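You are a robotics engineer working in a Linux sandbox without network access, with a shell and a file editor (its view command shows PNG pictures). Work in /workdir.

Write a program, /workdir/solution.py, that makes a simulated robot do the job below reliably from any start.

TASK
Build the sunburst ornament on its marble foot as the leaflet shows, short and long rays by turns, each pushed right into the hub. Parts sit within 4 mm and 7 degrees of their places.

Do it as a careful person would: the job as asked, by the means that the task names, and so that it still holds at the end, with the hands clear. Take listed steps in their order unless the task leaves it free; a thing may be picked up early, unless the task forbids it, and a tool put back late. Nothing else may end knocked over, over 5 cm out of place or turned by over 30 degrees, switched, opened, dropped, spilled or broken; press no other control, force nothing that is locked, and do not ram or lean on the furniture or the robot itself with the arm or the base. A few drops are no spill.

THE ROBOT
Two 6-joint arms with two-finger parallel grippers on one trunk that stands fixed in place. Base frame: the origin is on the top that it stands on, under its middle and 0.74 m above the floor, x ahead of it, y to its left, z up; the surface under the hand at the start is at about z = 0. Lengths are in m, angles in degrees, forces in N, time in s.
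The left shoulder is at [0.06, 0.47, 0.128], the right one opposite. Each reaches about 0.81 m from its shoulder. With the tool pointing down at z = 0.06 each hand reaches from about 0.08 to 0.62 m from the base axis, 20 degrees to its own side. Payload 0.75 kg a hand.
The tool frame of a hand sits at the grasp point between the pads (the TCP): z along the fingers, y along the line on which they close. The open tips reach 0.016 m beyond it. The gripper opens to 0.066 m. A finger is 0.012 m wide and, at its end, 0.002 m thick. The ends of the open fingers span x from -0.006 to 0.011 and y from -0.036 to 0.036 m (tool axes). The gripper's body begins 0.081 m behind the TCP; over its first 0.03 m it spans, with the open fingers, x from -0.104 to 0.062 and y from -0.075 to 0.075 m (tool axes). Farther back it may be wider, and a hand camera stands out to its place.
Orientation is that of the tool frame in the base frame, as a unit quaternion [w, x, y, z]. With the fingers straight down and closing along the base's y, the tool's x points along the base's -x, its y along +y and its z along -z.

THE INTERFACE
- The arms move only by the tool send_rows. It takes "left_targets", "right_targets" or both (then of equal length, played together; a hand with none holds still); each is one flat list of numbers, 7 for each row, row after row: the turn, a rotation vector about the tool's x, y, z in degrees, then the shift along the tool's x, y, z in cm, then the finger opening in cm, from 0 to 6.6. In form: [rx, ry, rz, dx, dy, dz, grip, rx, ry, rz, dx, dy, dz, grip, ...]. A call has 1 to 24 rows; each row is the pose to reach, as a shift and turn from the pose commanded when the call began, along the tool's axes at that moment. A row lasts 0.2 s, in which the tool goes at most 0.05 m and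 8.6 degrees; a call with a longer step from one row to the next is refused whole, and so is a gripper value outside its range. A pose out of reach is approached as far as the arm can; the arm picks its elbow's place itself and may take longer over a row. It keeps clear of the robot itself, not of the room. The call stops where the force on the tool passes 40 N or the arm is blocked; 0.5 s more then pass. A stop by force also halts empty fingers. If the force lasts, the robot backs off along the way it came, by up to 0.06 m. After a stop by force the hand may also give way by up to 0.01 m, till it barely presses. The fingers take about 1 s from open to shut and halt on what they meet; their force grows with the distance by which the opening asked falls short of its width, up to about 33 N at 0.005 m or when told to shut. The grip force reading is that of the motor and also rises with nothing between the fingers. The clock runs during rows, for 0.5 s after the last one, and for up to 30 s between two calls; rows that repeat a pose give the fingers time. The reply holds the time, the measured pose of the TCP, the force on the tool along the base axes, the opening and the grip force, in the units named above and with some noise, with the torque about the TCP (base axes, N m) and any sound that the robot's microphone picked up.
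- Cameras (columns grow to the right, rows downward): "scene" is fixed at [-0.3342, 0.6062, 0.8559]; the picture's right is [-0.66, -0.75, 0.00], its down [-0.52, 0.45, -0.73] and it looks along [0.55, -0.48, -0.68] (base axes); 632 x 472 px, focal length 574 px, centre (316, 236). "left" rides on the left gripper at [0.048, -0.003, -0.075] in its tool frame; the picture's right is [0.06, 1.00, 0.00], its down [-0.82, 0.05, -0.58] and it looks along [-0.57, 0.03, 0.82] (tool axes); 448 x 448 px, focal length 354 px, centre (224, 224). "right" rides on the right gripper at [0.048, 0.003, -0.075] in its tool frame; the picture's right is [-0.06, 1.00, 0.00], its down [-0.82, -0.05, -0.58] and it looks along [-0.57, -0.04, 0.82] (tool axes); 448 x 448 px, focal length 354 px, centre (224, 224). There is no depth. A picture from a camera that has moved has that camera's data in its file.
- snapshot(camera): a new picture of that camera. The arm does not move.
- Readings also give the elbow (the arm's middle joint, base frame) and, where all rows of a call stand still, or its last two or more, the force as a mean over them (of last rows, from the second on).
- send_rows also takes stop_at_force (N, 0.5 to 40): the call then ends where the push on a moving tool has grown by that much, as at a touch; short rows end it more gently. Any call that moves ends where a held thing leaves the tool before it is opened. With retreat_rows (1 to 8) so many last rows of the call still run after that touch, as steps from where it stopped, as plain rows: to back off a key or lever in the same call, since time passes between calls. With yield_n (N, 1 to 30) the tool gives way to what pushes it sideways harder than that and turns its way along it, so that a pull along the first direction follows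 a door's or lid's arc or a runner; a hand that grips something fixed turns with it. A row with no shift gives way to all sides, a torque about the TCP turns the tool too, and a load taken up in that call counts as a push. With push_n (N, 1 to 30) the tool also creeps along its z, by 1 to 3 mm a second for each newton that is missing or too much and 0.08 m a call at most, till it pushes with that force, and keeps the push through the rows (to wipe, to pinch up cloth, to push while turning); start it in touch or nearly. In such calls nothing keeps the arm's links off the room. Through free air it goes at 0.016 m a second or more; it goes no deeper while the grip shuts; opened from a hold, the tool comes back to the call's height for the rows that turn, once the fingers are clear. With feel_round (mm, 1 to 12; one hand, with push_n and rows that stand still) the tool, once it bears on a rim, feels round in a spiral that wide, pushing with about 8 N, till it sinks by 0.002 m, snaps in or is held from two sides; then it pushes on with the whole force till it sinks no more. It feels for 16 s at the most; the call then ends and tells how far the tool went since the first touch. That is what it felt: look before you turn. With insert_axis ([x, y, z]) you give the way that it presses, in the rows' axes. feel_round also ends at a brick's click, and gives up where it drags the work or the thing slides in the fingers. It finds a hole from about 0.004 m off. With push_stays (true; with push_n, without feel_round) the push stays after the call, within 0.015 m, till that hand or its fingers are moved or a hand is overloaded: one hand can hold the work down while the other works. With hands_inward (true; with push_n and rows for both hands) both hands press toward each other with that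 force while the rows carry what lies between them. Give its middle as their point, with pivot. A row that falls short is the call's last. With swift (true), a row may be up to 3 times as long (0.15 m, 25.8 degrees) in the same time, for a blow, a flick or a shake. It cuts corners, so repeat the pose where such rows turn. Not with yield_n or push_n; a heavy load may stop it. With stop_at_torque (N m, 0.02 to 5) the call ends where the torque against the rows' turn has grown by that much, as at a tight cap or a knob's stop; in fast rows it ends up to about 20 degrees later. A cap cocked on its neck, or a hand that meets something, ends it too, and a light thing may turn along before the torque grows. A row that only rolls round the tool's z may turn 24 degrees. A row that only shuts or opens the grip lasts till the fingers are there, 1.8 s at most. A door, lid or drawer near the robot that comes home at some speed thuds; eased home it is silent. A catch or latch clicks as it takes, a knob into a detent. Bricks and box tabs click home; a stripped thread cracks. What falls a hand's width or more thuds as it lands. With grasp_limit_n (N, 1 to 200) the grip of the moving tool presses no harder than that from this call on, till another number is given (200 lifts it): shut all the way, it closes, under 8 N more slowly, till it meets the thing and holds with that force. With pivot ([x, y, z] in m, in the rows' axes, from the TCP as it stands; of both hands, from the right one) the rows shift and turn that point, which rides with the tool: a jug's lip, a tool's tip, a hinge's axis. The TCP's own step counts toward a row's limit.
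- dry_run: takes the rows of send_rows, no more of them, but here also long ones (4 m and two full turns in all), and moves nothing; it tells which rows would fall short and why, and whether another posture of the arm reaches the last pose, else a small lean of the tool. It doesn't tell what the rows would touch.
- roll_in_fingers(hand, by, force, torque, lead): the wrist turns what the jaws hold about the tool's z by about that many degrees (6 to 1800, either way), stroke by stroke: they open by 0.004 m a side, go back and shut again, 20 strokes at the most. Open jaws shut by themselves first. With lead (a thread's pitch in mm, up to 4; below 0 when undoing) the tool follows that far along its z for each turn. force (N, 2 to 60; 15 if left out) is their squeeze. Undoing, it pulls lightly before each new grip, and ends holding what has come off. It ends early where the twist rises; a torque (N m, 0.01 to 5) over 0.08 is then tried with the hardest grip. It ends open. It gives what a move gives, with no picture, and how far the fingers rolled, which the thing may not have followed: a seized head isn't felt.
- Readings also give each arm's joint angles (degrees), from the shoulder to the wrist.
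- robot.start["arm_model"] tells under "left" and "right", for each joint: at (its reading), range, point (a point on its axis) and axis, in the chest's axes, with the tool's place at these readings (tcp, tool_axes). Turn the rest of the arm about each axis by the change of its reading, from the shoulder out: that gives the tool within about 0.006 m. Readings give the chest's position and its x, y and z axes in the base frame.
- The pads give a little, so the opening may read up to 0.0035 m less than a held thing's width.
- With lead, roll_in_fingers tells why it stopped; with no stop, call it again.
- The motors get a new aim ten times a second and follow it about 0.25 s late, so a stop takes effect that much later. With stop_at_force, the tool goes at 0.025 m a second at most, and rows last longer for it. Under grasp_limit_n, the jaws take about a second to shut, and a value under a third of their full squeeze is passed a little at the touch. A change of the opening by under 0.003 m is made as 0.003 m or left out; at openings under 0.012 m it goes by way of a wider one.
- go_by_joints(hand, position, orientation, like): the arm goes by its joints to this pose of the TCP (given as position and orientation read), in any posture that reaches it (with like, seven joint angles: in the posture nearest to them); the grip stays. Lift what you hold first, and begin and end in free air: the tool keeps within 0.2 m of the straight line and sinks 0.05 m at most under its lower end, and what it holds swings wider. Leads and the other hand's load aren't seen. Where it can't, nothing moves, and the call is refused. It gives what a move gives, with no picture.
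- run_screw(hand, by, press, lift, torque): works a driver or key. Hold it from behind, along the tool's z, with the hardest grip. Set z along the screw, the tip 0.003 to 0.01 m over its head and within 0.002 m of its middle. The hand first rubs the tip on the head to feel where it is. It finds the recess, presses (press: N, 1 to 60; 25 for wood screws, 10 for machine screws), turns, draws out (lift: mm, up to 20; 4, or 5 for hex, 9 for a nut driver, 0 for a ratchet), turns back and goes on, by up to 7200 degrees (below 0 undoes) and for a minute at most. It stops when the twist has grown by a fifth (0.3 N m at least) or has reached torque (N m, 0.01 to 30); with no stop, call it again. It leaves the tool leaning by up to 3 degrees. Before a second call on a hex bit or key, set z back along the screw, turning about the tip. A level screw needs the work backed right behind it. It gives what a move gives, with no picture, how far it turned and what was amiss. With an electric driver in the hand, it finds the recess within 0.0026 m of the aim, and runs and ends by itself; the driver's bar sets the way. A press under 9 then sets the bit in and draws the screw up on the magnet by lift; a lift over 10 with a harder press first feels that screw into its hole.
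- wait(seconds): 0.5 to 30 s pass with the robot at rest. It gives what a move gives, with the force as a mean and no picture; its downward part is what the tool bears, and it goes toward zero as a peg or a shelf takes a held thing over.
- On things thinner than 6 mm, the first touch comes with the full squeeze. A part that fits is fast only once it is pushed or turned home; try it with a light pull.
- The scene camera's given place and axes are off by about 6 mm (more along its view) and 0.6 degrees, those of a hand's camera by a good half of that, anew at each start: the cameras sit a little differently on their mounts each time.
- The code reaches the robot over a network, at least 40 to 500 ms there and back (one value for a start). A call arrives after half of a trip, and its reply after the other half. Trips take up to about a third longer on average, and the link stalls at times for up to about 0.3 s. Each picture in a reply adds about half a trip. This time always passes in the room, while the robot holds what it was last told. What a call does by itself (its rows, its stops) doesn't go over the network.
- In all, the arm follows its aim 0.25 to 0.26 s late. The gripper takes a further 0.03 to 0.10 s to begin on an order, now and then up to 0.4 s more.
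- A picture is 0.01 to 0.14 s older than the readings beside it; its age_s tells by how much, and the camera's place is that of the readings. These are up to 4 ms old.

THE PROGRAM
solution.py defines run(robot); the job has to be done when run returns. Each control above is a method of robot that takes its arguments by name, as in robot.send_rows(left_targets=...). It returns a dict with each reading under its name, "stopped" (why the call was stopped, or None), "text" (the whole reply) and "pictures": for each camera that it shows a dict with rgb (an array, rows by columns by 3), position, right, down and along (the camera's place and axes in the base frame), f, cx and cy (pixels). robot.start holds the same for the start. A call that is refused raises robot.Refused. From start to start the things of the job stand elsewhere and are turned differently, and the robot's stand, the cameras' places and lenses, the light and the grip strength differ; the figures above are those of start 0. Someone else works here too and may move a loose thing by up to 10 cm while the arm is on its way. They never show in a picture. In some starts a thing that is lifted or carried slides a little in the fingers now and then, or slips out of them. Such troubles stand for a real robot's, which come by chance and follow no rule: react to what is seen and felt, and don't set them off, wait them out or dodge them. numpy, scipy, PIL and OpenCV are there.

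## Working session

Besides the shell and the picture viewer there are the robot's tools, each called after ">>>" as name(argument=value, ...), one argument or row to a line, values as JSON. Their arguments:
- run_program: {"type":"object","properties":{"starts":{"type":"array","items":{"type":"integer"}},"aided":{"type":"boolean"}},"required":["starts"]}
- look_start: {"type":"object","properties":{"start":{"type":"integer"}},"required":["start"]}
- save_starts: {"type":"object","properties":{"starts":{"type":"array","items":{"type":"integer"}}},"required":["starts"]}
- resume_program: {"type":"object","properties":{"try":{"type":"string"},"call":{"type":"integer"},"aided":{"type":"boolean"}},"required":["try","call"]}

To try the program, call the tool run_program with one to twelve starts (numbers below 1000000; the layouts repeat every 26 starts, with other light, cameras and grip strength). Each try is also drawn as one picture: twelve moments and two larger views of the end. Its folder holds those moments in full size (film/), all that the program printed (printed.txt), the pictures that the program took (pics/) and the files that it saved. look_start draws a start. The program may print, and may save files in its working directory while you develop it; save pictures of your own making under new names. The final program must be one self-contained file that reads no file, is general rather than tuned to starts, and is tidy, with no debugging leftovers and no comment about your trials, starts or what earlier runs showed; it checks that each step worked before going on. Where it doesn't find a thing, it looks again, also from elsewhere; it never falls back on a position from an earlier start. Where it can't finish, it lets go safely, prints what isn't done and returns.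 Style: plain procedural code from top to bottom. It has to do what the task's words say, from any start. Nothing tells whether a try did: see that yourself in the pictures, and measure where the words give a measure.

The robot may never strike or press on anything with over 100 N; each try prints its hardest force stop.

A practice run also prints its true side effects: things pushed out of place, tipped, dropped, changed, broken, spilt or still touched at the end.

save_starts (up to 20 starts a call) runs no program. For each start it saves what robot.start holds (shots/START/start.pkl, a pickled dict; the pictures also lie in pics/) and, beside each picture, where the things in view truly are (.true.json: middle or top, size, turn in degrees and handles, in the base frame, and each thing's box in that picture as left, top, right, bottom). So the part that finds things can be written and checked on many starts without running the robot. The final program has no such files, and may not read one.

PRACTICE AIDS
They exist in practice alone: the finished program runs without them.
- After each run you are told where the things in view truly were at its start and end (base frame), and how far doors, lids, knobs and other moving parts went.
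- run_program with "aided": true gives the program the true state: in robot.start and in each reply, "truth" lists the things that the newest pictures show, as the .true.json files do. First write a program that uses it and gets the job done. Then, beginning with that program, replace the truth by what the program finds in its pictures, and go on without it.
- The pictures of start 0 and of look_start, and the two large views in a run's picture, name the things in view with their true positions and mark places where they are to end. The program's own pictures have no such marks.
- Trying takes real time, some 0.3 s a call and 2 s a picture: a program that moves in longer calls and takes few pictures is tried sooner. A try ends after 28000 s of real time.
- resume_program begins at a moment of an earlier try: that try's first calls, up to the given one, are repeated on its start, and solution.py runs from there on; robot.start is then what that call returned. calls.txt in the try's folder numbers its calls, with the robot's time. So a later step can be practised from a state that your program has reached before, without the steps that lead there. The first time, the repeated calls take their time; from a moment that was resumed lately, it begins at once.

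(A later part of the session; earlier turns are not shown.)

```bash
    """For the wanted rows of postures: a cost that grows near obstacles and joint ends, infinite if unfit."""
    room = slack(hand, strokes).min(1)
    smooth = np.abs(np.diff(strokes, axis=1)).max((1, 2), initial=0) < 0.8
    fit_rows = np.flatnonzero((room > 0) & smooth & wanted)
    costs = np.full(len(strokes), np.inf)
    for batch in np.array_split(fit_rows, 1 + len(fit_rows) // 100) if len(fit_rows) else ():
        gap = clearance(hand, strokes[batch].reshape(-1, 6), bodies, opening).reshape(len(batch), -1).min(1)
        costs[batch] = gap_costs(gap) + 4 * np.exp(-room[batch] / 0.04)
    return costs


'''
p=p.replace(old,new)
p=p.replace('turn(0, -6 * DEG)','turn(0, -8 * DEG)')
p=p[:p.index('def begin(')]
p=p.replace('''        arm.force = np.array(reply[hand + "_contact_force"])
''','''        arm.angles = reply[hand + "_joint angles"]
''').replace('''        arm.squeeze = reply[hand + "_finger_force"]
''','')
p=p.replace('''# ---------------------------------------------------------------- moving
''','''# ---------------------------------------------------------------- moving
# An arm's goal is the posture that it should read; its aim is what it is told, so that it gets there
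# against friction and weight.

TRAIL = np.array([[-0.14, -3.85, -0.88, -0.2, -0.2, -0.17],  # of falling angles; the shoulder's per metre of reach
                  [0.14, -0.3, 0, 0.2, 0.2, 0.17]]) * DEG  # of rising angles

''')
p+='''def begin(robot):
    hear(robot.start)
    for hand, arm in arms.items():
        arm.aim = arm.goal = arm.read
        arm.grip, arm.rising, arm.trim = WIDE_OPEN, np.ones(6, int), np.zeros((2, 6))
        arm.mount = inverse(link_poses(SHOULDER[hand], arm.read)[6]) @ camera_as_read(robot.start["pictures"][hand])
        note(hand + " base", None, SHOULDER[hand], 0)
        note(hand + " camera", hand, arm.mount, 0)
    doubt_arms()


def reset_aim(robot, hand):
    """Aims the arm at its present pose: rows count from its aim, which is unknown at first and after a stop."""
    arm = arms[hand]
    arm.aim = arm.goal = arm.read
    tool = link_poses(SHOULDER[hand], arm.read)[6]
    orientation = np.roll(Rotation.from_matrix(tool[:3, :3]).as_quat(), 1)
    with suppress(robot.Refused):
        hear(robot.go_by_joints(hand=hand, position=tool[:3, 3].tolist(), orientation=orientation.tolist(),
                                like=list(arm.angles)))


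def trailing(hand, q):
    """How far the joints stay behind their aim on their present ways."""
    arm, frames = arms[hand], link_poses(SHOULDER[hand], q)
    reach = np.linalg.norm(((frames[4] + frames[6]) / 2 - SHOULDER[hand])[:2, 3])
    return (TRAIL * [1, reach, 1, 1, 1, 1] + arm.trim)[arm.rising, range(6)]


def small_steps(hand, start, path, pace):
    """Fills in postures along a path, so that no row is longer than the pace allows."""
    steps = []
    for first, second in zip([start, *path], path):
        tools = link_poses(SHOULDER[hand], np.linspace(first, second, 21))[6]
        twists = to_twist(inverse(tools[:-1]) @ tools[1:])
        size = max(np.linalg.norm(twists[:, :3], axis=1).max() / DEG / 7, np.linalg.norm(twists[:, 3:], axis=1).max() / 0.04)
        steps += list(np.linspace(first, second, 2 + int(20 * size / pace))[1:])
    return np.array(steps)


def as_rows(hand, aims):
    tools = link_poses(SHOULDER[hand], np.vstack([arms[hand].aim, aims]))[6]
    twists = to_twist(inverse(tools[0]) @ tools[1:]) * np.repeat([1 / DEG, 100], 3)
    for before, twist in zip(twists, twists[1:]):
        if np.linalg.norm(twist[:3] - before[:3]) > 180:
            twist[:3] -= 360 * unit(twist[:3])
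    return {hand + "_targets": np.column_stack([twists, np.full(len(aims), 100 * arms[hand].grip)]).ravel().tolist()}


def allowed(robot, hand, path):
    """Asks the robot whether it can follow these postures."""
    steps = small_steps(hand, arms[hand].goal, path - arms[hand].error, 1)
    steps = steps[np.unique(np.linspace(0, len(steps) - 1, 24).round().astype(int))]
    try:
        return "fall short" not in robot.dry_run(**as_rows(hand, steps))["text"]
    except robot.Refused:
        return False


def send(robot, hand, aims):
    arm = arms[hand]
    reply = robot.send_rows(**as_rows(hand, aims))
    hear(reply)
    arm.aim = aims[-1]
    if reply["stopped"] or "out of reach" in reply["text"]:
        reset_aim(robot, hand)
        raise Failed(f"the {hand} arm stopped: {reply['stopped'] or 'out of reach'}")


def follow(robot, hand, path, pace=1.0):
    """Sends the arm through these postures and lets it settle."""
    if not np.isfinite(path).all():
        raise Failed(f"the {hand} arm doesn't reach that far")
    arm, aims = arms[hand], []
    for goal in small_steps(hand, arm.goal, path - arm.error, pace):
        arm.rising = np.where(np.abs(goal - arm.goal) > 0.02 * DEG, goal > arm.goal, arm.rising)
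        arm.goal = goal
        aims.append(goal + trailing(hand, goal))
    aims = small_steps(hand, arm.aim, aims + aims[-1:], 1.15)
    for part in np.array_split(aims, 1 + (len(aims) - 1) // 24):
        send(robot, hand, part)


def move_straight(robot, hand, offset, pace=0.4):
    """Shifts the tool from its goal along a straight line, as far as the joints allow."""
    tool, length = tool_at(hand, arms[hand].goal + arms[hand].error), np.linalg.norm(offset)
    path = postures(hand, slide(tool, unit(offset), np.linspace(0, length, 2 + int(length / 0.008))[1:]))
    within = np.logical_and.accumulate(slack(hand, path) > -0.3 * DEG)
    if within.any():
        follow(robot, hand, path[within], pace)


def set_grip(robot, hand, opening):
    arms[hand].grip = min(opening, WIDE_OPEN)
    send(robot, hand, np.tile(arms[hand].aim, (3, 1)))


def take_route(robot, hand, path):
    follow(robot, hand, np.repeat(path, 2, axis=0)[:-1])


def at_home(hand):
    return travel(joints(hand), HOME[hand]) < 0.1


def park(robot, hand):
    if not at_home(hand):
        path = route(hand, HOME[hand])
        if path is None:
            raise Failed(f"the {hand} arm finds no way back")
        take_route(robot, hand, path)


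def go(robot, hand, strokes, costs, opening=None):
    """Moves to the start of the cheapest stroke that can be reached, and tells which that is.

    Empty fingers take the given opening: before the move if it is narrower, else after it.
    """
    other, tried = OTHER[hand], []
    if opening and opening < arms[hand].grip:
        set_grip(robot, hand, opening)
    for k in np.argsort(costs)[:np.isfinite(costs).sum()]:
        if any(travel(strokes[k, 0], earlier) < 0.25 for earlier in tried):
            continue
        tried.append(strokes[k, 0])
        crowded = len(tried) > 2 or clearance(hand, strokes[k], arm_bodies(other), WIDE_OPEN).min() < 0.015
        if crowded and not load_of(other):
            park(robot, other)
        path = route(hand, strokes[k, 0])
        if path is not None and allowed(robot, hand, np.vstack([path, strokes[k]])):
            take_route(robot, hand, path)
            if opening and opening > arms[hand].grip:
                set_grip(robot, hand, opening)
            return k
        if len(tried) == 8:
            break
    raise Failed(f"the {hand} arm finds no way there")


def snapshot(robot, hand):
    data = robot.snapshot(camera=hand)["pictures"][hand]
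    arms[hand].read = joint_angles(SHOULDER[hand], camera_as_read(data) @ inverse(arms[hand].mount))
    picture = picture_from(hand, data)
    picture.stance = {each: (arm.read, arm.opening) for each, arm in arms.items()}
    return picture


def move_to_view(robot, hand, points, far, liking, leave_out=(), keep_off=()):
    """Brings a camera to where it sees the points from about this far, if it can before the bare bench.

    liking gives a cost for each direction from the points to the camera.
    """
    middle, count = points.mean(0), 3000
    ways = unit(rng.normal(size=(count, 3)))
    ways[:, 2] = np.abs(ways[:, 2])
    distances = far * rng.uniform(0.85, 1.4, count)
    eyes = middle + distances[:, None] * ways
    q = postures(hand, looking_from(hand, eyes, middle, rng.normal(size=(count, 3))))
    costs = liking(ways) + 3 * np.abs(distances / far - 1) + 0.4 * travel(q, joints(hand))
    costs[~(slack(hand, q) > 2 * DEG)] = np.inf
    costs[np.argsort(costs)[150:]] = np.inf
    opening = None if load_of(hand) else WIDE_OPEN
    chosen = np.flatnonzero(np.isfinite(costs))
    gap = clearance(hand, q[chosen], obstacles(hand) + list(keep_off), opening or arms[hand].opening, load_of(hand))
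    costs[chosen] += np.where(gap > 0.015, np.exp(-np.abs(gap) / 0.015), np.inf)
    bodies = in_the_way(hand, leave_out)
    for k in np.flatnonzero(np.isfinite(costs)):
        costs[k] += 6 * hidden(eyes[k], points, bodies, 3 * MM).mean()
        costs[k] += hidden(eyes[k], points + 0.5 * unit(points - eyes[k]), bodies, 5 * MM).mean()
    go(robot, hand, q[:, None], costs, opening)


def creep_up(robot, hand, tool, way, point, within):
    """Comes to a tool pose along a way, till a point (tool axes) is on that line.

    On the last stretch every joint turns as it will when the tool goes on, so that its friction is
    taken up. What is still missing then trims the aims, and the stretch is repeated.
    """
    arm = arms[hand]
    goal, before = postures(hand, slide(tool, way, [0, -0.008]))
    if not slack(hand, goal) > -0.3 * DEG:
        raise Failed(f"the {hand} arm doesn't reach that far")
    before = goal - np.sign(goal - before) * np.maximum(np.abs(goal - before), 0.35 * DEG)
    for _ in range(4):
        follow(robot, hand, np.linspace(before, goal, 4)[[0, 0, 1, 2, 3]], 0.3)
        arm.trim[arm.rising, range(6)] += 0.55 * np.clip(goal - joints(hand), -0.5 * DEG, 0.5 * DEG)
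        miss = (carry(tool, point[None]) - carry(where(hand), point[None]))[0]
        if np.linalg.norm(miss - way * (miss @ way)) < within and abs(miss @ way) < within + MM:
            break
'''
open('src/p3_motion.py','w').write(p)

p=open('src/p1_shapes.py').read()
p=p.replace('from types import SimpleNamespace','from contextlib import suppress\nfrom types import SimpleNamespace')
p=p.replace('''PAD_X = 3 * MM  # the fingers' middle lies this far along the tool's x
''','''WIDE_OPEN = 66 * MM
PAD_X = 3 * MM  # the fingers' middle lies this far along the tool's x
''')
open('src/p1_shapes.py','w').write(p)
EOF
cat > src/p4_task.py <<'EOF'


# ---------------------------------------------------------------- looking over the bench

BENCH = np.array([[x, y, 0] for x in np.arange(-0.1, 0.51, 0.025) for y in np.arange(-0.45, 0.51, 0.025)])


def from_direction(way, weight):
    return lambda ways: weight * np.linalg.norm(ways - unit(np.array(way, float)), axis=1)


def look(robot, hands, focus):
    """Takes a picture with each of these hands, and tells which things any of them showed."""
    focus = [each for name in focus for each in bearers(name)]
    return {name for hand in hands for name, share in take_in(snapshot(robot, hand), focus).items() if share}


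def survey(robot):
    """Finds the things on the bench from above, and with that the errors of both arms."""
    for hand in HANDS:
        reset_aim(robot, hand)
        follow(robot, hand, way_up(hand))
    views = [("left", (0.15, 0.22, 0), (0.1, 0.1, 1), 0.42), ("left", (0.14, 0.05, 0), (0.5, 0.5, 1), 0.4),
             ("left", (0.36, 0.3, 0.05), (-0.35, -0.35, 1), 0.55), ("left", (0.08, 0.18, 0), (0.7, 0, 1), 0.4),
             ("right", (0.15, -0.22, 0), (0.1, -0.1, 1), 0.42), ("right", (0.14, 0, 0), (0.5, -0.5, 1), 0.4),
             ("right", (0.2, -0.1, 0), (-0.1, -0.7, 1), 0.35)]
    pictures = []
    for hand, target, way, far in views:
        with suppress(Failed):
            park(robot, OTHER[hand])
            move_to_view(robot, hand, np.array([target], float), far, from_direction(way, 6), THINGS)
            pictures.append(snapshot(robot, hand))
            take_in(pictures[-1])
    # A second pass over the same pictures starts from good guesses and so fits more of them.
    stance = {hand: (arm.read, arm.opening) for hand, arm in arms.items()}
    doubt_arms()
    for name in found_things():
        doubt_afresh(name, spread(0.05, 3, 8, 0.1) if parents[name] is None else spread(1.5, 1.5, 0.6, 0.3))
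    for picture in pictures:
        for hand, arm in arms.items():
            arm.read, arm.opening = picture.stance[hand]
        take_in(picture)
    for hand, arm in arms.items():
        arm.read, arm.opening = stance[hand]


def search(robot, name):
    """Looks for a thing from one place after another, first near where it was last."""
    last = where(name)[:3, 3] * [1, 1, 0] if name in poses else (0.4 * X + 0.3 * Y if name == "leaflet" else 0.15 * X)
    hope = np.exp(-np.linalg.norm(BENCH - last, axis=1) / 0.1)
    near = np.linalg.norm(BENCH[:, None] - BENCH, axis=2) < 0.08
    for _ in range(12):
        spots = near[(near @ hope).argmax()]
        points = BENCH[spots & (hope > 0.3 * hope[spots].max())]
        hope[spots] *= 0.3
        way, far = ((-0.35, -0.35, 1), 0.55) if name == "leaflet" else (Z + 0.25 * rng.normal(size=3), 0.34)
        for hand in sorted(HANDS, key=lambda each: 0.3 * bool(load_of(each)) - SIDE[each] * points[:, 1].mean()):
            with suppress(Failed):
                park(robot, OTHER[hand])
                move_to_view(robot, hand, points, far, from_direction(way, 3))
                picture = snapshot(robot, hand)
                take_in(picture)
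                hope[tints_at(picture, unexplained(picture, name), BENCH) != UNSEEN] *= 0.2
                break
        if not missing(name):
            return
    raise Failed(f"the {kind_of(name)} is nowhere to be seen")


def find_missing(robot):
    for name in THINGS:
        if name in lost or name in STANDING and name not in poses:
            search(robot, name)


# ---------------------------------------------------------------- choosing grips

LOOSE_IN_HAND = spread(3, 2, 1.2, 1.2)
PASSING_COST = 3.5


def symmetries(kind, step=12):
    """The turns after which a part is as good as before."""
    spins = turn(2, np.arange(0, 360, 180 if kind == "hub" else step) * DEG)
    return np.concatenate([spins, spins @ turn(0, np.pi)]) if kind in BEADS else spins


def width_of(kind):
    return 2 * (BEADS[kind][0] if kind in BEADS else HUB_HALF if kind == "hub" else HEAD_PROFILE[1, 0])


def grips_on(kind):
    """Tool poses in a part's axes, by grip and by symmetry, and what each grip costs."""
    if kind in BEADS:  # x and z of the pads on the part, their depth in the fingers, roll, lean, cost
        rows = [(0, 0, 9, roll, lean, (lean / 80) ** 2 + abs(roll) / 10)
                for lean in range(-90, 91, 6) for roll in (-12, 0, 12)]
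    elif kind == "hub":
        rows = [(x, z, 9, 0, lean, (lean / 80) ** 2 + (z - 12) / 15 + abs(x) / 20)
                for x, z in ((0, 12), (0, 22), (0, 30), (-14, 26), (14, 26)) for lean in range(-70, 71, 5)]
    else:
        top = RAY_LENGTH[kind] / MM
        rows = [(0, top - below, 8, 0, lean, min(((lean + 15) / 55) ** 2, 1.5) + (14 - below) / 4)
                for below in (14, 10) for lean in range(-120, 121, 10)]
        rows += [(0, z, 9, 0, side * lean, 1) for z in ((37,) if top < 100 else (50, 68))
                 for lean in range(70 if z < 40 else 60, 121, 10) for side in (-1, 1)]
    x, z, depth, roll, lean, costs = np.array(rows, float).T
    tools = (shift(np.outer(x, X) * MM + np.outer(z, Z) * MM) @ turn(0, roll * DEG) @ turn(1, lean * DEG + np.pi)
             @ shift(-PAD_X * X - np.outer(depth, Z) * MM))
    return symmetries(kind) @ tools[:, None], costs


def seat_of(kind, socket=0):
    """Where a part belongs: the thing that bears it, its pose there, and how far it slides in."""
    large, small = (2 * BEADS[bead][1] for bead in BEADS)
    if kind in RAY_LENGTH:
        bearer, depth = "hub", SOCKET_DEPTH
        pose = turn(1, socket * SOCKET_PITCH) @ shift((HUB_RADIUS - SOCKET_DEPTH) * Z)
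    else:
        bottom = FOOT_TOP + {"large bead": 0, "small bead": large, "hub": large + small}[kind]
        bearer, depth, pose = "foot", POST_TOP - bottom, shift(bottom * Z - mouth_of(kind))
    return SimpleNamespace(kind=kind, bearer=bearer, pose=pose, depth=depth)


def mouth_of(kind):
    """The point of a part that meets the post or the socket first."""
    return -Z * (BEADS[kind][1] if kind in BEADS else HUB_FLAT if kind == "hub" else 0)


def place_of(seat):
    return where(seat.bearer) @ seat.pose


def backed_off(tools, distances):
    return slide(tools, -tools[..., :3, 2], distances)


def fitting_strokes(hand, name, seat, tools):
    """Strokes that fit a part held at these tool poses (part axes) and leave it, and their costs."""
    tools, axis = place_of(seat) @ tools, place_of(seat)[:3, 2]
    strokes = postures(hand, np.concatenate([slide(tools, axis, [seat.depth + 0.02, seat.depth / 2, -0.003]),
                                             backed_off(tools, [0.035])], 1))
    return strokes, stroke_costs(hand, strokes, obstacles(hand, [name], False), width_of(seat.kind) + 0.012)


def grip_costs(hand, name, seat):
    """What it costs to fit a part with each grip, or else to pass it on."""
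    tools, costs = grips_on(seat.kind)
    fitting = fitting_strokes(hand, name, seat, tools.reshape(-1, 4, 4))[1].reshape(tools.shape[:2]).min(1)
    return costs + np.minimum(fitting, PASSING_COST + 3 * (fitting.min() < np.inf))


def way_out(name):
    """The shift that frees a part from what bears it."""
    if parents[name] in (None, *HANDS):
        return 0.015 * Z * (parents[name] is None)
    depth = POST_TOP - poses[name][2, 3] - mouth_of(name)[2] if parents[name] == "foot" else 0.02
    return (depth + 0.008) * where(name)[:3, 2]


def plan_grip(hand, name, costs, way):
    """Strokes that take a part with each grip and then shift it this way, and their costs."""
    tools = grips_on(kind_of(name))[0]
    costs, tools = np.repeat(costs, tools.shape[1]), tools.reshape(-1, 4, 4)
    there = where(name) @ tools
    strokes = postures(hand, np.concatenate([backed_off(there, [0.04, 0.018, 0]), slide(there, way, [1])], 1))
    bodies = obstacles(hand, [], parents[name] == OTHER[hand])
    costs = costs + stroke_costs(hand, strokes, bodies, width_of(kind_of(name)) + 0.018, np.isfinite(costs))
    return SimpleNamespace(hand=hand, name=name, tools=tools, strokes=strokes, costs=costs)


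# ---------------------------------------------------------------- taking parts

def gripping(hand):
    return arms[hand].grip == 0 and arms[hand].opening > 1.5 * MM


def back_off(robot, hand):
    move_straight(robot, hand, -0.04 * where(hand)[:3, 2])


def let_go(robot, hand):
    set_grip(robot, hand, arms[hand].opening + 0.014)
    back_off(robot, hand)


def close_on(robot, hand, name, costs, way):
    """Brings the open fingers round a part, watching it, and shuts them."""
    opening, plan = width_of(kind_of(name)) + 0.018, plan_grip(hand, name, costs, way)
    for _ in range(3):
        nearness = np.nan_to_num(0.2 * travel(plan.strokes[:, 0], joints(hand)))
        k = go(robot, hand, plan.strokes, plan.costs + nearness, opening)
        before = where(name)
        if name not in look(robot, [hand], [name]):
            confirm(robot, name)
        else:
            plan = plan_grip(hand, name, costs, way)
            if np.isfinite(plan.costs[k]) and np.linalg.norm((where(name) - before)[:3, 3]) < 0.008:
                break
        plan = plan_grip(hand, name, costs, way)
    else:
        raise Failed(f"the {kind_of(name)} can't be approached")
    pad = np.array([PAD_X, 0, 0.009])
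    for _ in range(2):
        tool = where(name) @ plan.tools[k]
        creep_up(robot, hand, tool, tool[:3, 2], pad, 1.3 * MM)
        look(robot, [hand], [name])
        if missing(name) or np.linalg.norm(to_twist(inverse(tool) @ where(name) @ plan.tools[k])[3:]) < 1.5 * MM:
            break
    if not missing(name):
        set_grip(robot, hand, 0)
    if not gripping(hand):
        set_grip(robot, hand, opening)
        back_off(robot, hand)
        confirm(robot, name)
        raise Failed(f"the fingers missed the {kind_of(name)}")


def confirm(robot, name):
    """Makes sure from nearby that a thing is where it is believed; else it, or what bears it, is lost."""
    root = bearers(name)[-1]
    for _ in range(2):
        if missing(name):
            break
        middle = carry(where(name), SOLIDS[kind_of(name)][0][1][None])
        hand = min(HANDS, key=lambda each: bool(load_of(each)) - SIDE[each] * middle[0, 1])
        move_to_view(robot, hand, middle, 0.22, from_direction(Z + 0.6 * rng.normal(size=3), 2), [name])
        seen = look(robot, [hand], [name])
        if name in seen:
            return
    else:
        lose(name if root in seen else root)
    raise Failed(f"the {kind_of(name)} is not where it was")


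def lose(name):
    hand_over(name, None)
    lost.add(name)


def take_over(hand, name):
    hand_over(name, hand)
    doubt_more(name, LOOSE_IN_HAND)


def pick(robot, hand, name, costs):
    """Takes a part out of its holder or off the bench."""
    close_on(robot, hand, name, costs, way_out(name))
    way, bearer = way_out(name), parents[name]
    take_over(hand, name)
    if bearer:
        doubt_more(bearer, spread(0.02, 0.5, 0.5, 0.02))
    move_straight(robot, hand, way + 0.005 * unit(way), 0.2)
    check_grip(hand)
    look(robot, [hand], [name])


def check_grip(hand):
    if not gripping(hand):
        raise Failed(f"the {kind_of(load_of(hand))} has slipped out")


def hold_out(robot, giver, name, costs):
    """Brings a held part to where the other hand can take it with one of the cheaper grips."""
    taker, opening = OTHER[giver], width_of(kind_of(name)) + 0.018
    tools = grips_on(kind_of(name))[0]
    costs, tools = np.repeat(costs, tools.shape[1]), poses[name] @ tools.reshape(-1, 4, 4)
    bodies = hand_bodies(np.eye(4), arms[giver].opening) + hand_bodies(shift(-0.02 * Z), arms[giver].opening + 0.014)
    balls = hand_balls(opening)
    costs = costs + gap_costs(gaps(carry(tools, balls[:, :3]), balls[:, 3], bodies) - 2 * MM)
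    count = 60000
    choice = rng.choice(np.argsort(costs)[:60], count)
    parts = shift(rng.uniform([0.18, -0.15, 0.12], [0.34, 0.15, 0.3], (count, 3)))
    parts[:, :3, :3] = Rotation.from_quat(rng.normal(size=(count, 4))).as_matrix()
    giving = postures(giver, backed_off(parts @ inverse(poses[name]), [0, 0.04]))
    taking = postures(taker, backed_off(parts @ inverse(poses[name]) @ tools[choice], [0.04, 0]))
    room = np.minimum(slack(giver, giving), slack(taker, taking)).min(1)
    costs = costs[choice] + 0.4 * travel(giving[:, 0], joints(giver)) + 0.4 * travel(taking[:, 0], HOME[taker])
    costs = np.where(room > 6 * DEG, costs + 5 * parts[:, 2, 3], np.inf)
    costs[np.argsort(costs)[60:]] = np.inf
    around = {hand: obstacles(hand, [name], False) for hand in HANDS}
    for k in np.flatnonzero(np.isfinite(costs)):
        gap = min(clearance(giver, giving[k], around[giver], opening, name).min(),
                  clearance(taker, taking[k], around[taker], opening).min())
        arm_gap = clearance(taker, taking[k], arm_bodies(giver, giving[k, 0])[:len(LINKS)], opening).min()
        costs[k] += gap_costs(min(gap, arm_gap) - 0.012)
    go(robot, giver, giving, costs)


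def pass_on(robot, giver, name, seat):
    """Passes a part to the other hand in mid-air."""
    taker = OTHER[giver]
    costs = grip_costs(taker, name, seat)
    hold_out(robot, giver, name, costs)
    check_grip(giver)
    doubt_more(name, LOOSE_IN_HAND / 9)
    look(robot, [giver], [name])
    close_on(robot, taker, name, costs, 0 * Z)
    take_over(taker, name)
    let_go(robot, giver)
    check_grip(taker)
    look(robot, [giver, taker], [name])


# ---------------------------------------------------------------- fitting parts

def offset_from(seat, name):
    """How a part lies to its seat: where its mouth is (seat axes), its tilt, and the doubt across."""
    pose, rows = relative(name, seat.bearer)
    pose, mouth = inverse(seat.pose) @ pose, mouth_of(seat.kind)
    across = (pose[:3, :3] @ adjoint(shift(-mouth))[3:] @ rows)[:2]
    doubt = np.sqrt(np.linalg.eigvalsh(across @ covariance @ across.T).max())
    return carry(pose, mouth[None])[0] - mouth, np.arccos(min(pose[2, 2], 1)), doubt


def engaged(seat, name):
    offset, tilt, _ = offset_from(seat, name)
    return np.linalg.norm(offset[:2]) < 4 * MM and -4 * MM < offset[2] < seat.depth - 3 * MM and tilt < 8 * DEG


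def seated(seat, name):
    return not missing(name) and engaged(seat, name) and offset_from(seat, name)[0][2] < 2.2 * MM


def carrying_strokes(hand, name, seat):
    """For each symmetry of a held part, the stroke that fits it, and its cost."""
    turns = symmetries(seat.kind, 6)
    return turns, *fitting_strokes(hand, name, seat, turns @ inverse(poses[name]))


def watch(robot, hand, name, seat, stroke, earlier):
    """Puts the free hand's camera where it sees the seat across the earlier lines of sight."""
    place = place_of(seat)
    points = carry(place, mouth_of(seat.kind) + np.outer(seat.depth + np.array([0.002, 0.012, 0.025]), Z))
    ways = unit(np.array(earlier) - points[0])
    keep_off = [body for q in stroke[1:] for body in arm_bodies(hand, q)]

    def liking(views):
        return 3 * ((views @ ways.T) ** 2).sum(1) + 4 * (views @ place[:3, 2] - 0.4) ** 2

    move_to_view(robot, OTHER[hand], points, 0.16, liking, [name], keep_off)
    return where(OTHER[hand] + " camera")[:3, 3]


def line_up(robot, hand, name, seat, stroke, eyes):
    """Brings the held part to just before its seat, as both cameras see it."""
    mouth, misses = mouth_of(seat.kind), 0
    for _ in range(7):
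        seen = look(robot, [OTHER[hand], hand], [name, seat.bearer])
        check_grip(hand)
        if missing(seat.bearer):
            break
        offset, tilt, doubt = offset_from(seat, name)
        if not {name, seat.bearer} <= seen or doubt > (0.45 + 0.15 * misses) * MM:
            misses += 1
            if misses > 3:
                break
            eyes.append(watch(robot, hand, name, seat, stroke, eyes))
        elif np.linalg.norm(offset[:2]) < 0.9 * MM and offset[2] < seat.depth + 5 * MM and tilt < 1.5 * DEG:
            return
        else:
            tool = place_of(seat) @ shift((seat.depth + 3 * MM) * Z) @ inverse(poses[name])
            creep_up(robot, hand, tool, -place_of(seat)[:3, 2], carry(poses[name], mouth[None])[0], 0.65 * MM)
    if seat.bearer not in seen:
        confirm(robot, seat.bearer)
    raise Failed(f"the {seat.kind} can't be lined up")


def advance(robot, hand, name, seat, stop):
    """Slides the held part along its seat's axis to this height, and tells how far it stays short."""
    start = offset_from(seat, name)[0][2]
    heights = np.linspace(start, stop, 2 + int(abs(start - stop) / 0.004))[1:]
    follow(robot, hand, postures(hand, slide(place_of(seat) @ inverse(poses[name]), place_of(seat)[:3, 2], heights)))
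    return offset_from(seat, name)[0][2] - stop


def push_home(robot, hand, name, seat):
    """Slides an engaged part on in short stages, so that a jam meets little force, and lets it go."""
    for _ in range(2):
        height = offset_from(seat, name)[0][2]
        for stop in np.linspace(height, -3 * MM, 2 + int(max(height, 0) / 0.011))[1:]:
            if advance(robot, hand, name, seat, stop) > 4.5 * MM:
                break
        doubt_more(name, LOOSE_IN_HAND / 9)
        look(robot, [OTHER[hand]], [name, seat.bearer])
        if offset_from(seat, name)[0][2] < 1.5 * MM:
            break
    hand_over(name, seat.bearer)
    doubt_more(name, spread(1.5, 1.5, 0.6, 1.5))
    if seat.bearer == "hub":
        doubt_more("hub", spread(0.5, 0.8, 0.3, 0.1))
    let_go(robot, hand)
    if name not in look(robot, [hand, OTHER[hand]], [name]):
        confirm(robot, name)


def insert(robot, hand, name, seat):
    """Carries a held part to its seat and into it."""
    turns, strokes, costs = carrying_strokes(hand, name, seat)
    k = go(robot, hand, strokes, costs + np.nan_to_num(0.3 * travel(strokes[:, 0], joints(hand))))
    check_grip(hand)
    reframe(name, inverse(turns[k]))
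    doubt_more(name, LOOSE_IN_HAND / 9)
    eyes = [where(hand + " camera")[:3, 3]]
    eyes.append(watch(robot, hand, name, seat, strokes[k], eyes))
    for _ in range(4):
        line_up(robot, hand, name, seat, strokes[k], eyes)
        if advance(robot, hand, name, seat, seat.depth - 5.5 * MM) < 2.5 * MM:
            look(robot, [OTHER[hand]], [name, seat.bearer])
            if engaged(seat, name):
                return push_home(robot, hand, name, seat)
        advance(robot, hand, name, seat, seat.depth + 10 * MM)
        doubt_more(name, LOOSE_IN_HAND / 4)
        doubt_more(seat.bearer, spread(0.3, 0.5, 0.5, 0.1))
        eyes.append(watch(robot, hand, name, seat, strokes[k], eyes))
    raise Failed(f"the {seat.kind} doesn't go in")


# ---------------------------------------------------------------- the job

STEPS = [("large bead", 0), ("small bead", 0), ("hub", 0), ("short ray", 1), ("short ray", 3), ("short ray", -1),
         ("short ray", -3), ("long ray", 2), ("long ray", -2), ("long ray", 0)]


def fetch(robot, names, seat):
    """Picks up the one of these parts that is easiest to take and fit."""
    costs = {hand: grip_costs(hand, names[0], seat) for hand in HANDS}
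    plans = [plan_grip(hand, name, costs[hand], way_out(name)) for name in names for hand in HANDS]
    plan = min(plans, key=lambda each: each.costs.min())
    if np.isinf(plan.costs.min()):
        raise Failed(f"no {seat.kind} is in reach")
    pick(robot, plan.hand, plan.name, costs[plan.hand])
    return plan.name


def fit_part(robot, names, seat):
    """Gets one of these parts into the seat."""
    name = next((each for each in names if parents[each] in HANDS), None) or fetch(robot, names, seat)
    for _ in range(2):
        if carrying_strokes(parents[name], name, seat)[2].min() < PASSING_COST + 1.5:
            break
        pass_on(robot, parents[name], name, seat)
    insert(robot, parents[name], name, seat)
    return name


def recover(robot):
    """After a mishap: notes what has left the fingers, and opens those that hold nothing."""
    for hand in HANDS:
        if not gripping(hand):
            for name in borne_by(hand):
                lose(name)
            if arms[hand].grip == 0:
                set_grip(robot, hand, 0.03)


def build(robot, done):
    for step in STEPS:
        seat = seat_of(*step)
        for _ in range(6):
            try:
                find_missing(robot)
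                names = [name for name in THINGS if kind_of(name) == seat.kind and name not in done.values()]
                name = fit_part(robot, names, seat)
                if seated(seat, name):
                    done[step] = name
                    break
            except Failed as trouble:
                print(trouble)
                recover(robot)
        else:
            return


def run(robot):
    done = {}
    begin(robot)
    survey(robot)
    build(robot, done)
    for hand in HANDS:
        park(robot, hand)
    print("not done:", [step for step in STEPS if step not in done])
EOF
python3 - <<'EOF'
p=open('/workdir/src/dev.py').read()
p=p.replace('in_the_way(pic.hand, [n]) + finger_bodies(pic.hand)','hiding(pic.hand, [n])')
p=p.replace('''col = {True: (0, 255, 0), False: (255, 0, 0), None: (0, 200, 255)}[ok]''','''col = (0, 200, 255) if ok is None else (0, 255, 0) if ok else (255, 0, 0)''')
a=p.index('@wrap("follow")'); b=p.index('def dev_state')
p=p[:a]+'''@wrap("follow")
def _(g, robot, hand, path, *a, **k):
    dev_flush()
    g(robot, hand, path, *a, **k); arm = arms[hand]; r = DEV.last
    DEV.log.append((DEV.n, hand, arm.aim.copy(), arm.read.copy(), r[hand + "_contact_force"], r[hand + "_wrist_torque"], load_of(hand), arm.goal.copy(), arm.rising.copy()))
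    name = load_of(hand)
    if name and getattr(DEV, "seat", None):
        m, tilt, doubt = offset_from(DEV.seat, name)
        if np.linalg.norm(m[:2]) < 0.02: say(f"   mouth {m*1000} (entry {DEV.seat.depth*1000:.0f}) tilt {tilt/DEG:.1f} +-{doubt*1000:.2f} F {r[hand + '_contact_force']} off {(arm.goal-arm.read)/DEG} w {arm.opening*1000:.1f}")
@wrap("set_grip")
def _(g, robot, hand, *a):
    dev_flush(); r = g(robot, hand, *a); say("grip", hand, f"{a[0]*1000:.0f} -> {arms[hand].opening*1000:.1f} mm {DEV.last[hand + '_finger_force']} N"); return r
@wrap("go")
def _(g, robot, hand, strokes, costs, *a):
    dev_flush(); k = g(robot, hand, strokes, costs, *a); say("go", sys._getframe(2).f_code.co_name, hand, (strokes[k, 0] / DEG).round(), f"cost {costs[k]:.1f} best {costs.min():.1f} of {np.isfinite(costs).sum()}"); return k
@wrap("creep_up")
def _(g, robot, hand, tool, way, point, *a):
    n = DEV.n; r = g(robot, hand, tool, way, point, *a)
    say("creep", DEV.n - n, "calls; miss", (inverse(tool) @ where(hand) @ np.r_[point, 1] - np.r_[point, 1])[:3] * 1000, "rot", to_twist(inverse(tool) @ where(hand))[:3] / DEG); return r
@wrap("look")
def _(g, robot, hands, focus):
    r = g(robot, hands, focus); dev_flush()
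    name = focus[0]
    if getattr(DEV, "seat", None) and not missing(name) and kind_of(name) == DEV.seat.kind:
        m, tilt, doubt = offset_from(DEV.seat, name)
        if np.linalg.norm(m[:2]) < 0.02: say(f"   seen  {m*1000} tilt {tilt/DEG:.1f} +-{doubt*1000:.2f}")
    return r
@wrap("discover")
def _(g, p, n):
    r = g(p, n); DEV.fits.append(f"<discover {n} {r:.2f}>"); return r
def dev_grip(name):
    T = inverse(poses[name]); pad = carry(T, np.array([[PAD_X, 0, 0.009]]))[0]
    return f"pad {pad*1000} lean {np.degrees(np.arctan2(T[2,0], -T[2,2])):.0f} roll {np.degrees(np.arcsin(T[2,1])):.0f} w {arms[parents[name]].opening*1000:.1f}"
'''+p[b:]
a=p.index('@wrap("pick")'); b=p.index('_run = run')
p=p[:a]+'''@wrap("pick")
def _(g, robot, hand, name, *a):
    DEV.seat = None; say("PICK", name, hand); r = g(robot, hand, name, *a); say("  in hand", dev_grip(name)); return r
@wrap("pass_on")
def _(g, robot, hand, name, *a):
    DEV.seat = None; say("PASS", name, hand); r = g(robot, hand, name, *a); say("  in hand", dev_grip(name)); return r
@wrap("insert")
def _(g, robot, hand, name, seat):
    DEV.seat = seat; say("INSERT", name, hand); return g(robot, hand, name, seat)
@wrap("search")
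def _(g, robot, name):
    say("SEARCH", name); return g(robot, name)
@wrap("confirm")
def _(g, robot, name):
    say("CONFIRM", name); return g(robot, name)
@wrap("recover")
def _(g, robot):
    dev_flush(); say("TROUBLE", repr(sys.exc_info()[1]), "lost", lost); g(robot); dev_save("recovered")
@wrap("fit_part")
def _(g, robot, names, seat):
    name = g(robot, names, seat); say("FITTED", name, parents[name], offset_from(seat, name)[0] * 1000, seated(seat, name)); dev_save("fitted " + name); return name
'''+p[b:]
p=p.replace("m, a, g = pickle.load(open(path, \"rb\")); DEV.n","m, a, g = pickle.load(open(path, \"rb\")); m = (*m, set())[:5]; DEV.n")
open('/workdir/src/dev.py','w').write(p)
p=open('/workdir/tmp/load.py').read()
p=p.replace("in_the_way(pic.hand,[n])+finger_bodies(pic.hand)","hiding(pic.hand,[n])").replace(" mask_fingers(p);","").replace("recall(m)","recall((*m,set())[:5])")
p=p.replace("col={True:(0,255,0),False:(255,0,0),None:(0,200,255)}[ok.get(n)]","col=(0,200,255) if ok.get(n) is None else (0,255,0) if ok[n] else (255,0,0)")
open('/workdir/tmp/load.py','w').write(p)
EOF
./build.sh; python3 -m pyflakes solution.py 2>&1 | head
```

```text
1826 solution.py
python3.13: No module named pyflakes
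```

```bash
cd /workdir && ls && cat build.sh && wc -l src/*.py
```

```text
__pycache__
build.sh
pics
runs
shots
solution.py
src
start0
tmp
#!/bin/bash
# build.sh [final | extra.py]
cd /workdir
cat src/p*.py > solution.py
if [ "$1" != final ]; then cat src/dev.py $1 >> solution.py; fi
python3 -m py_compile solution.py && wc -l solution.py
  134 src/dev.py
  359 src/p1_shapes.py
  485 src/p2_vision.py
  367 src/p3_motion.py
  481 src/p4_task.py
 1826 total
```

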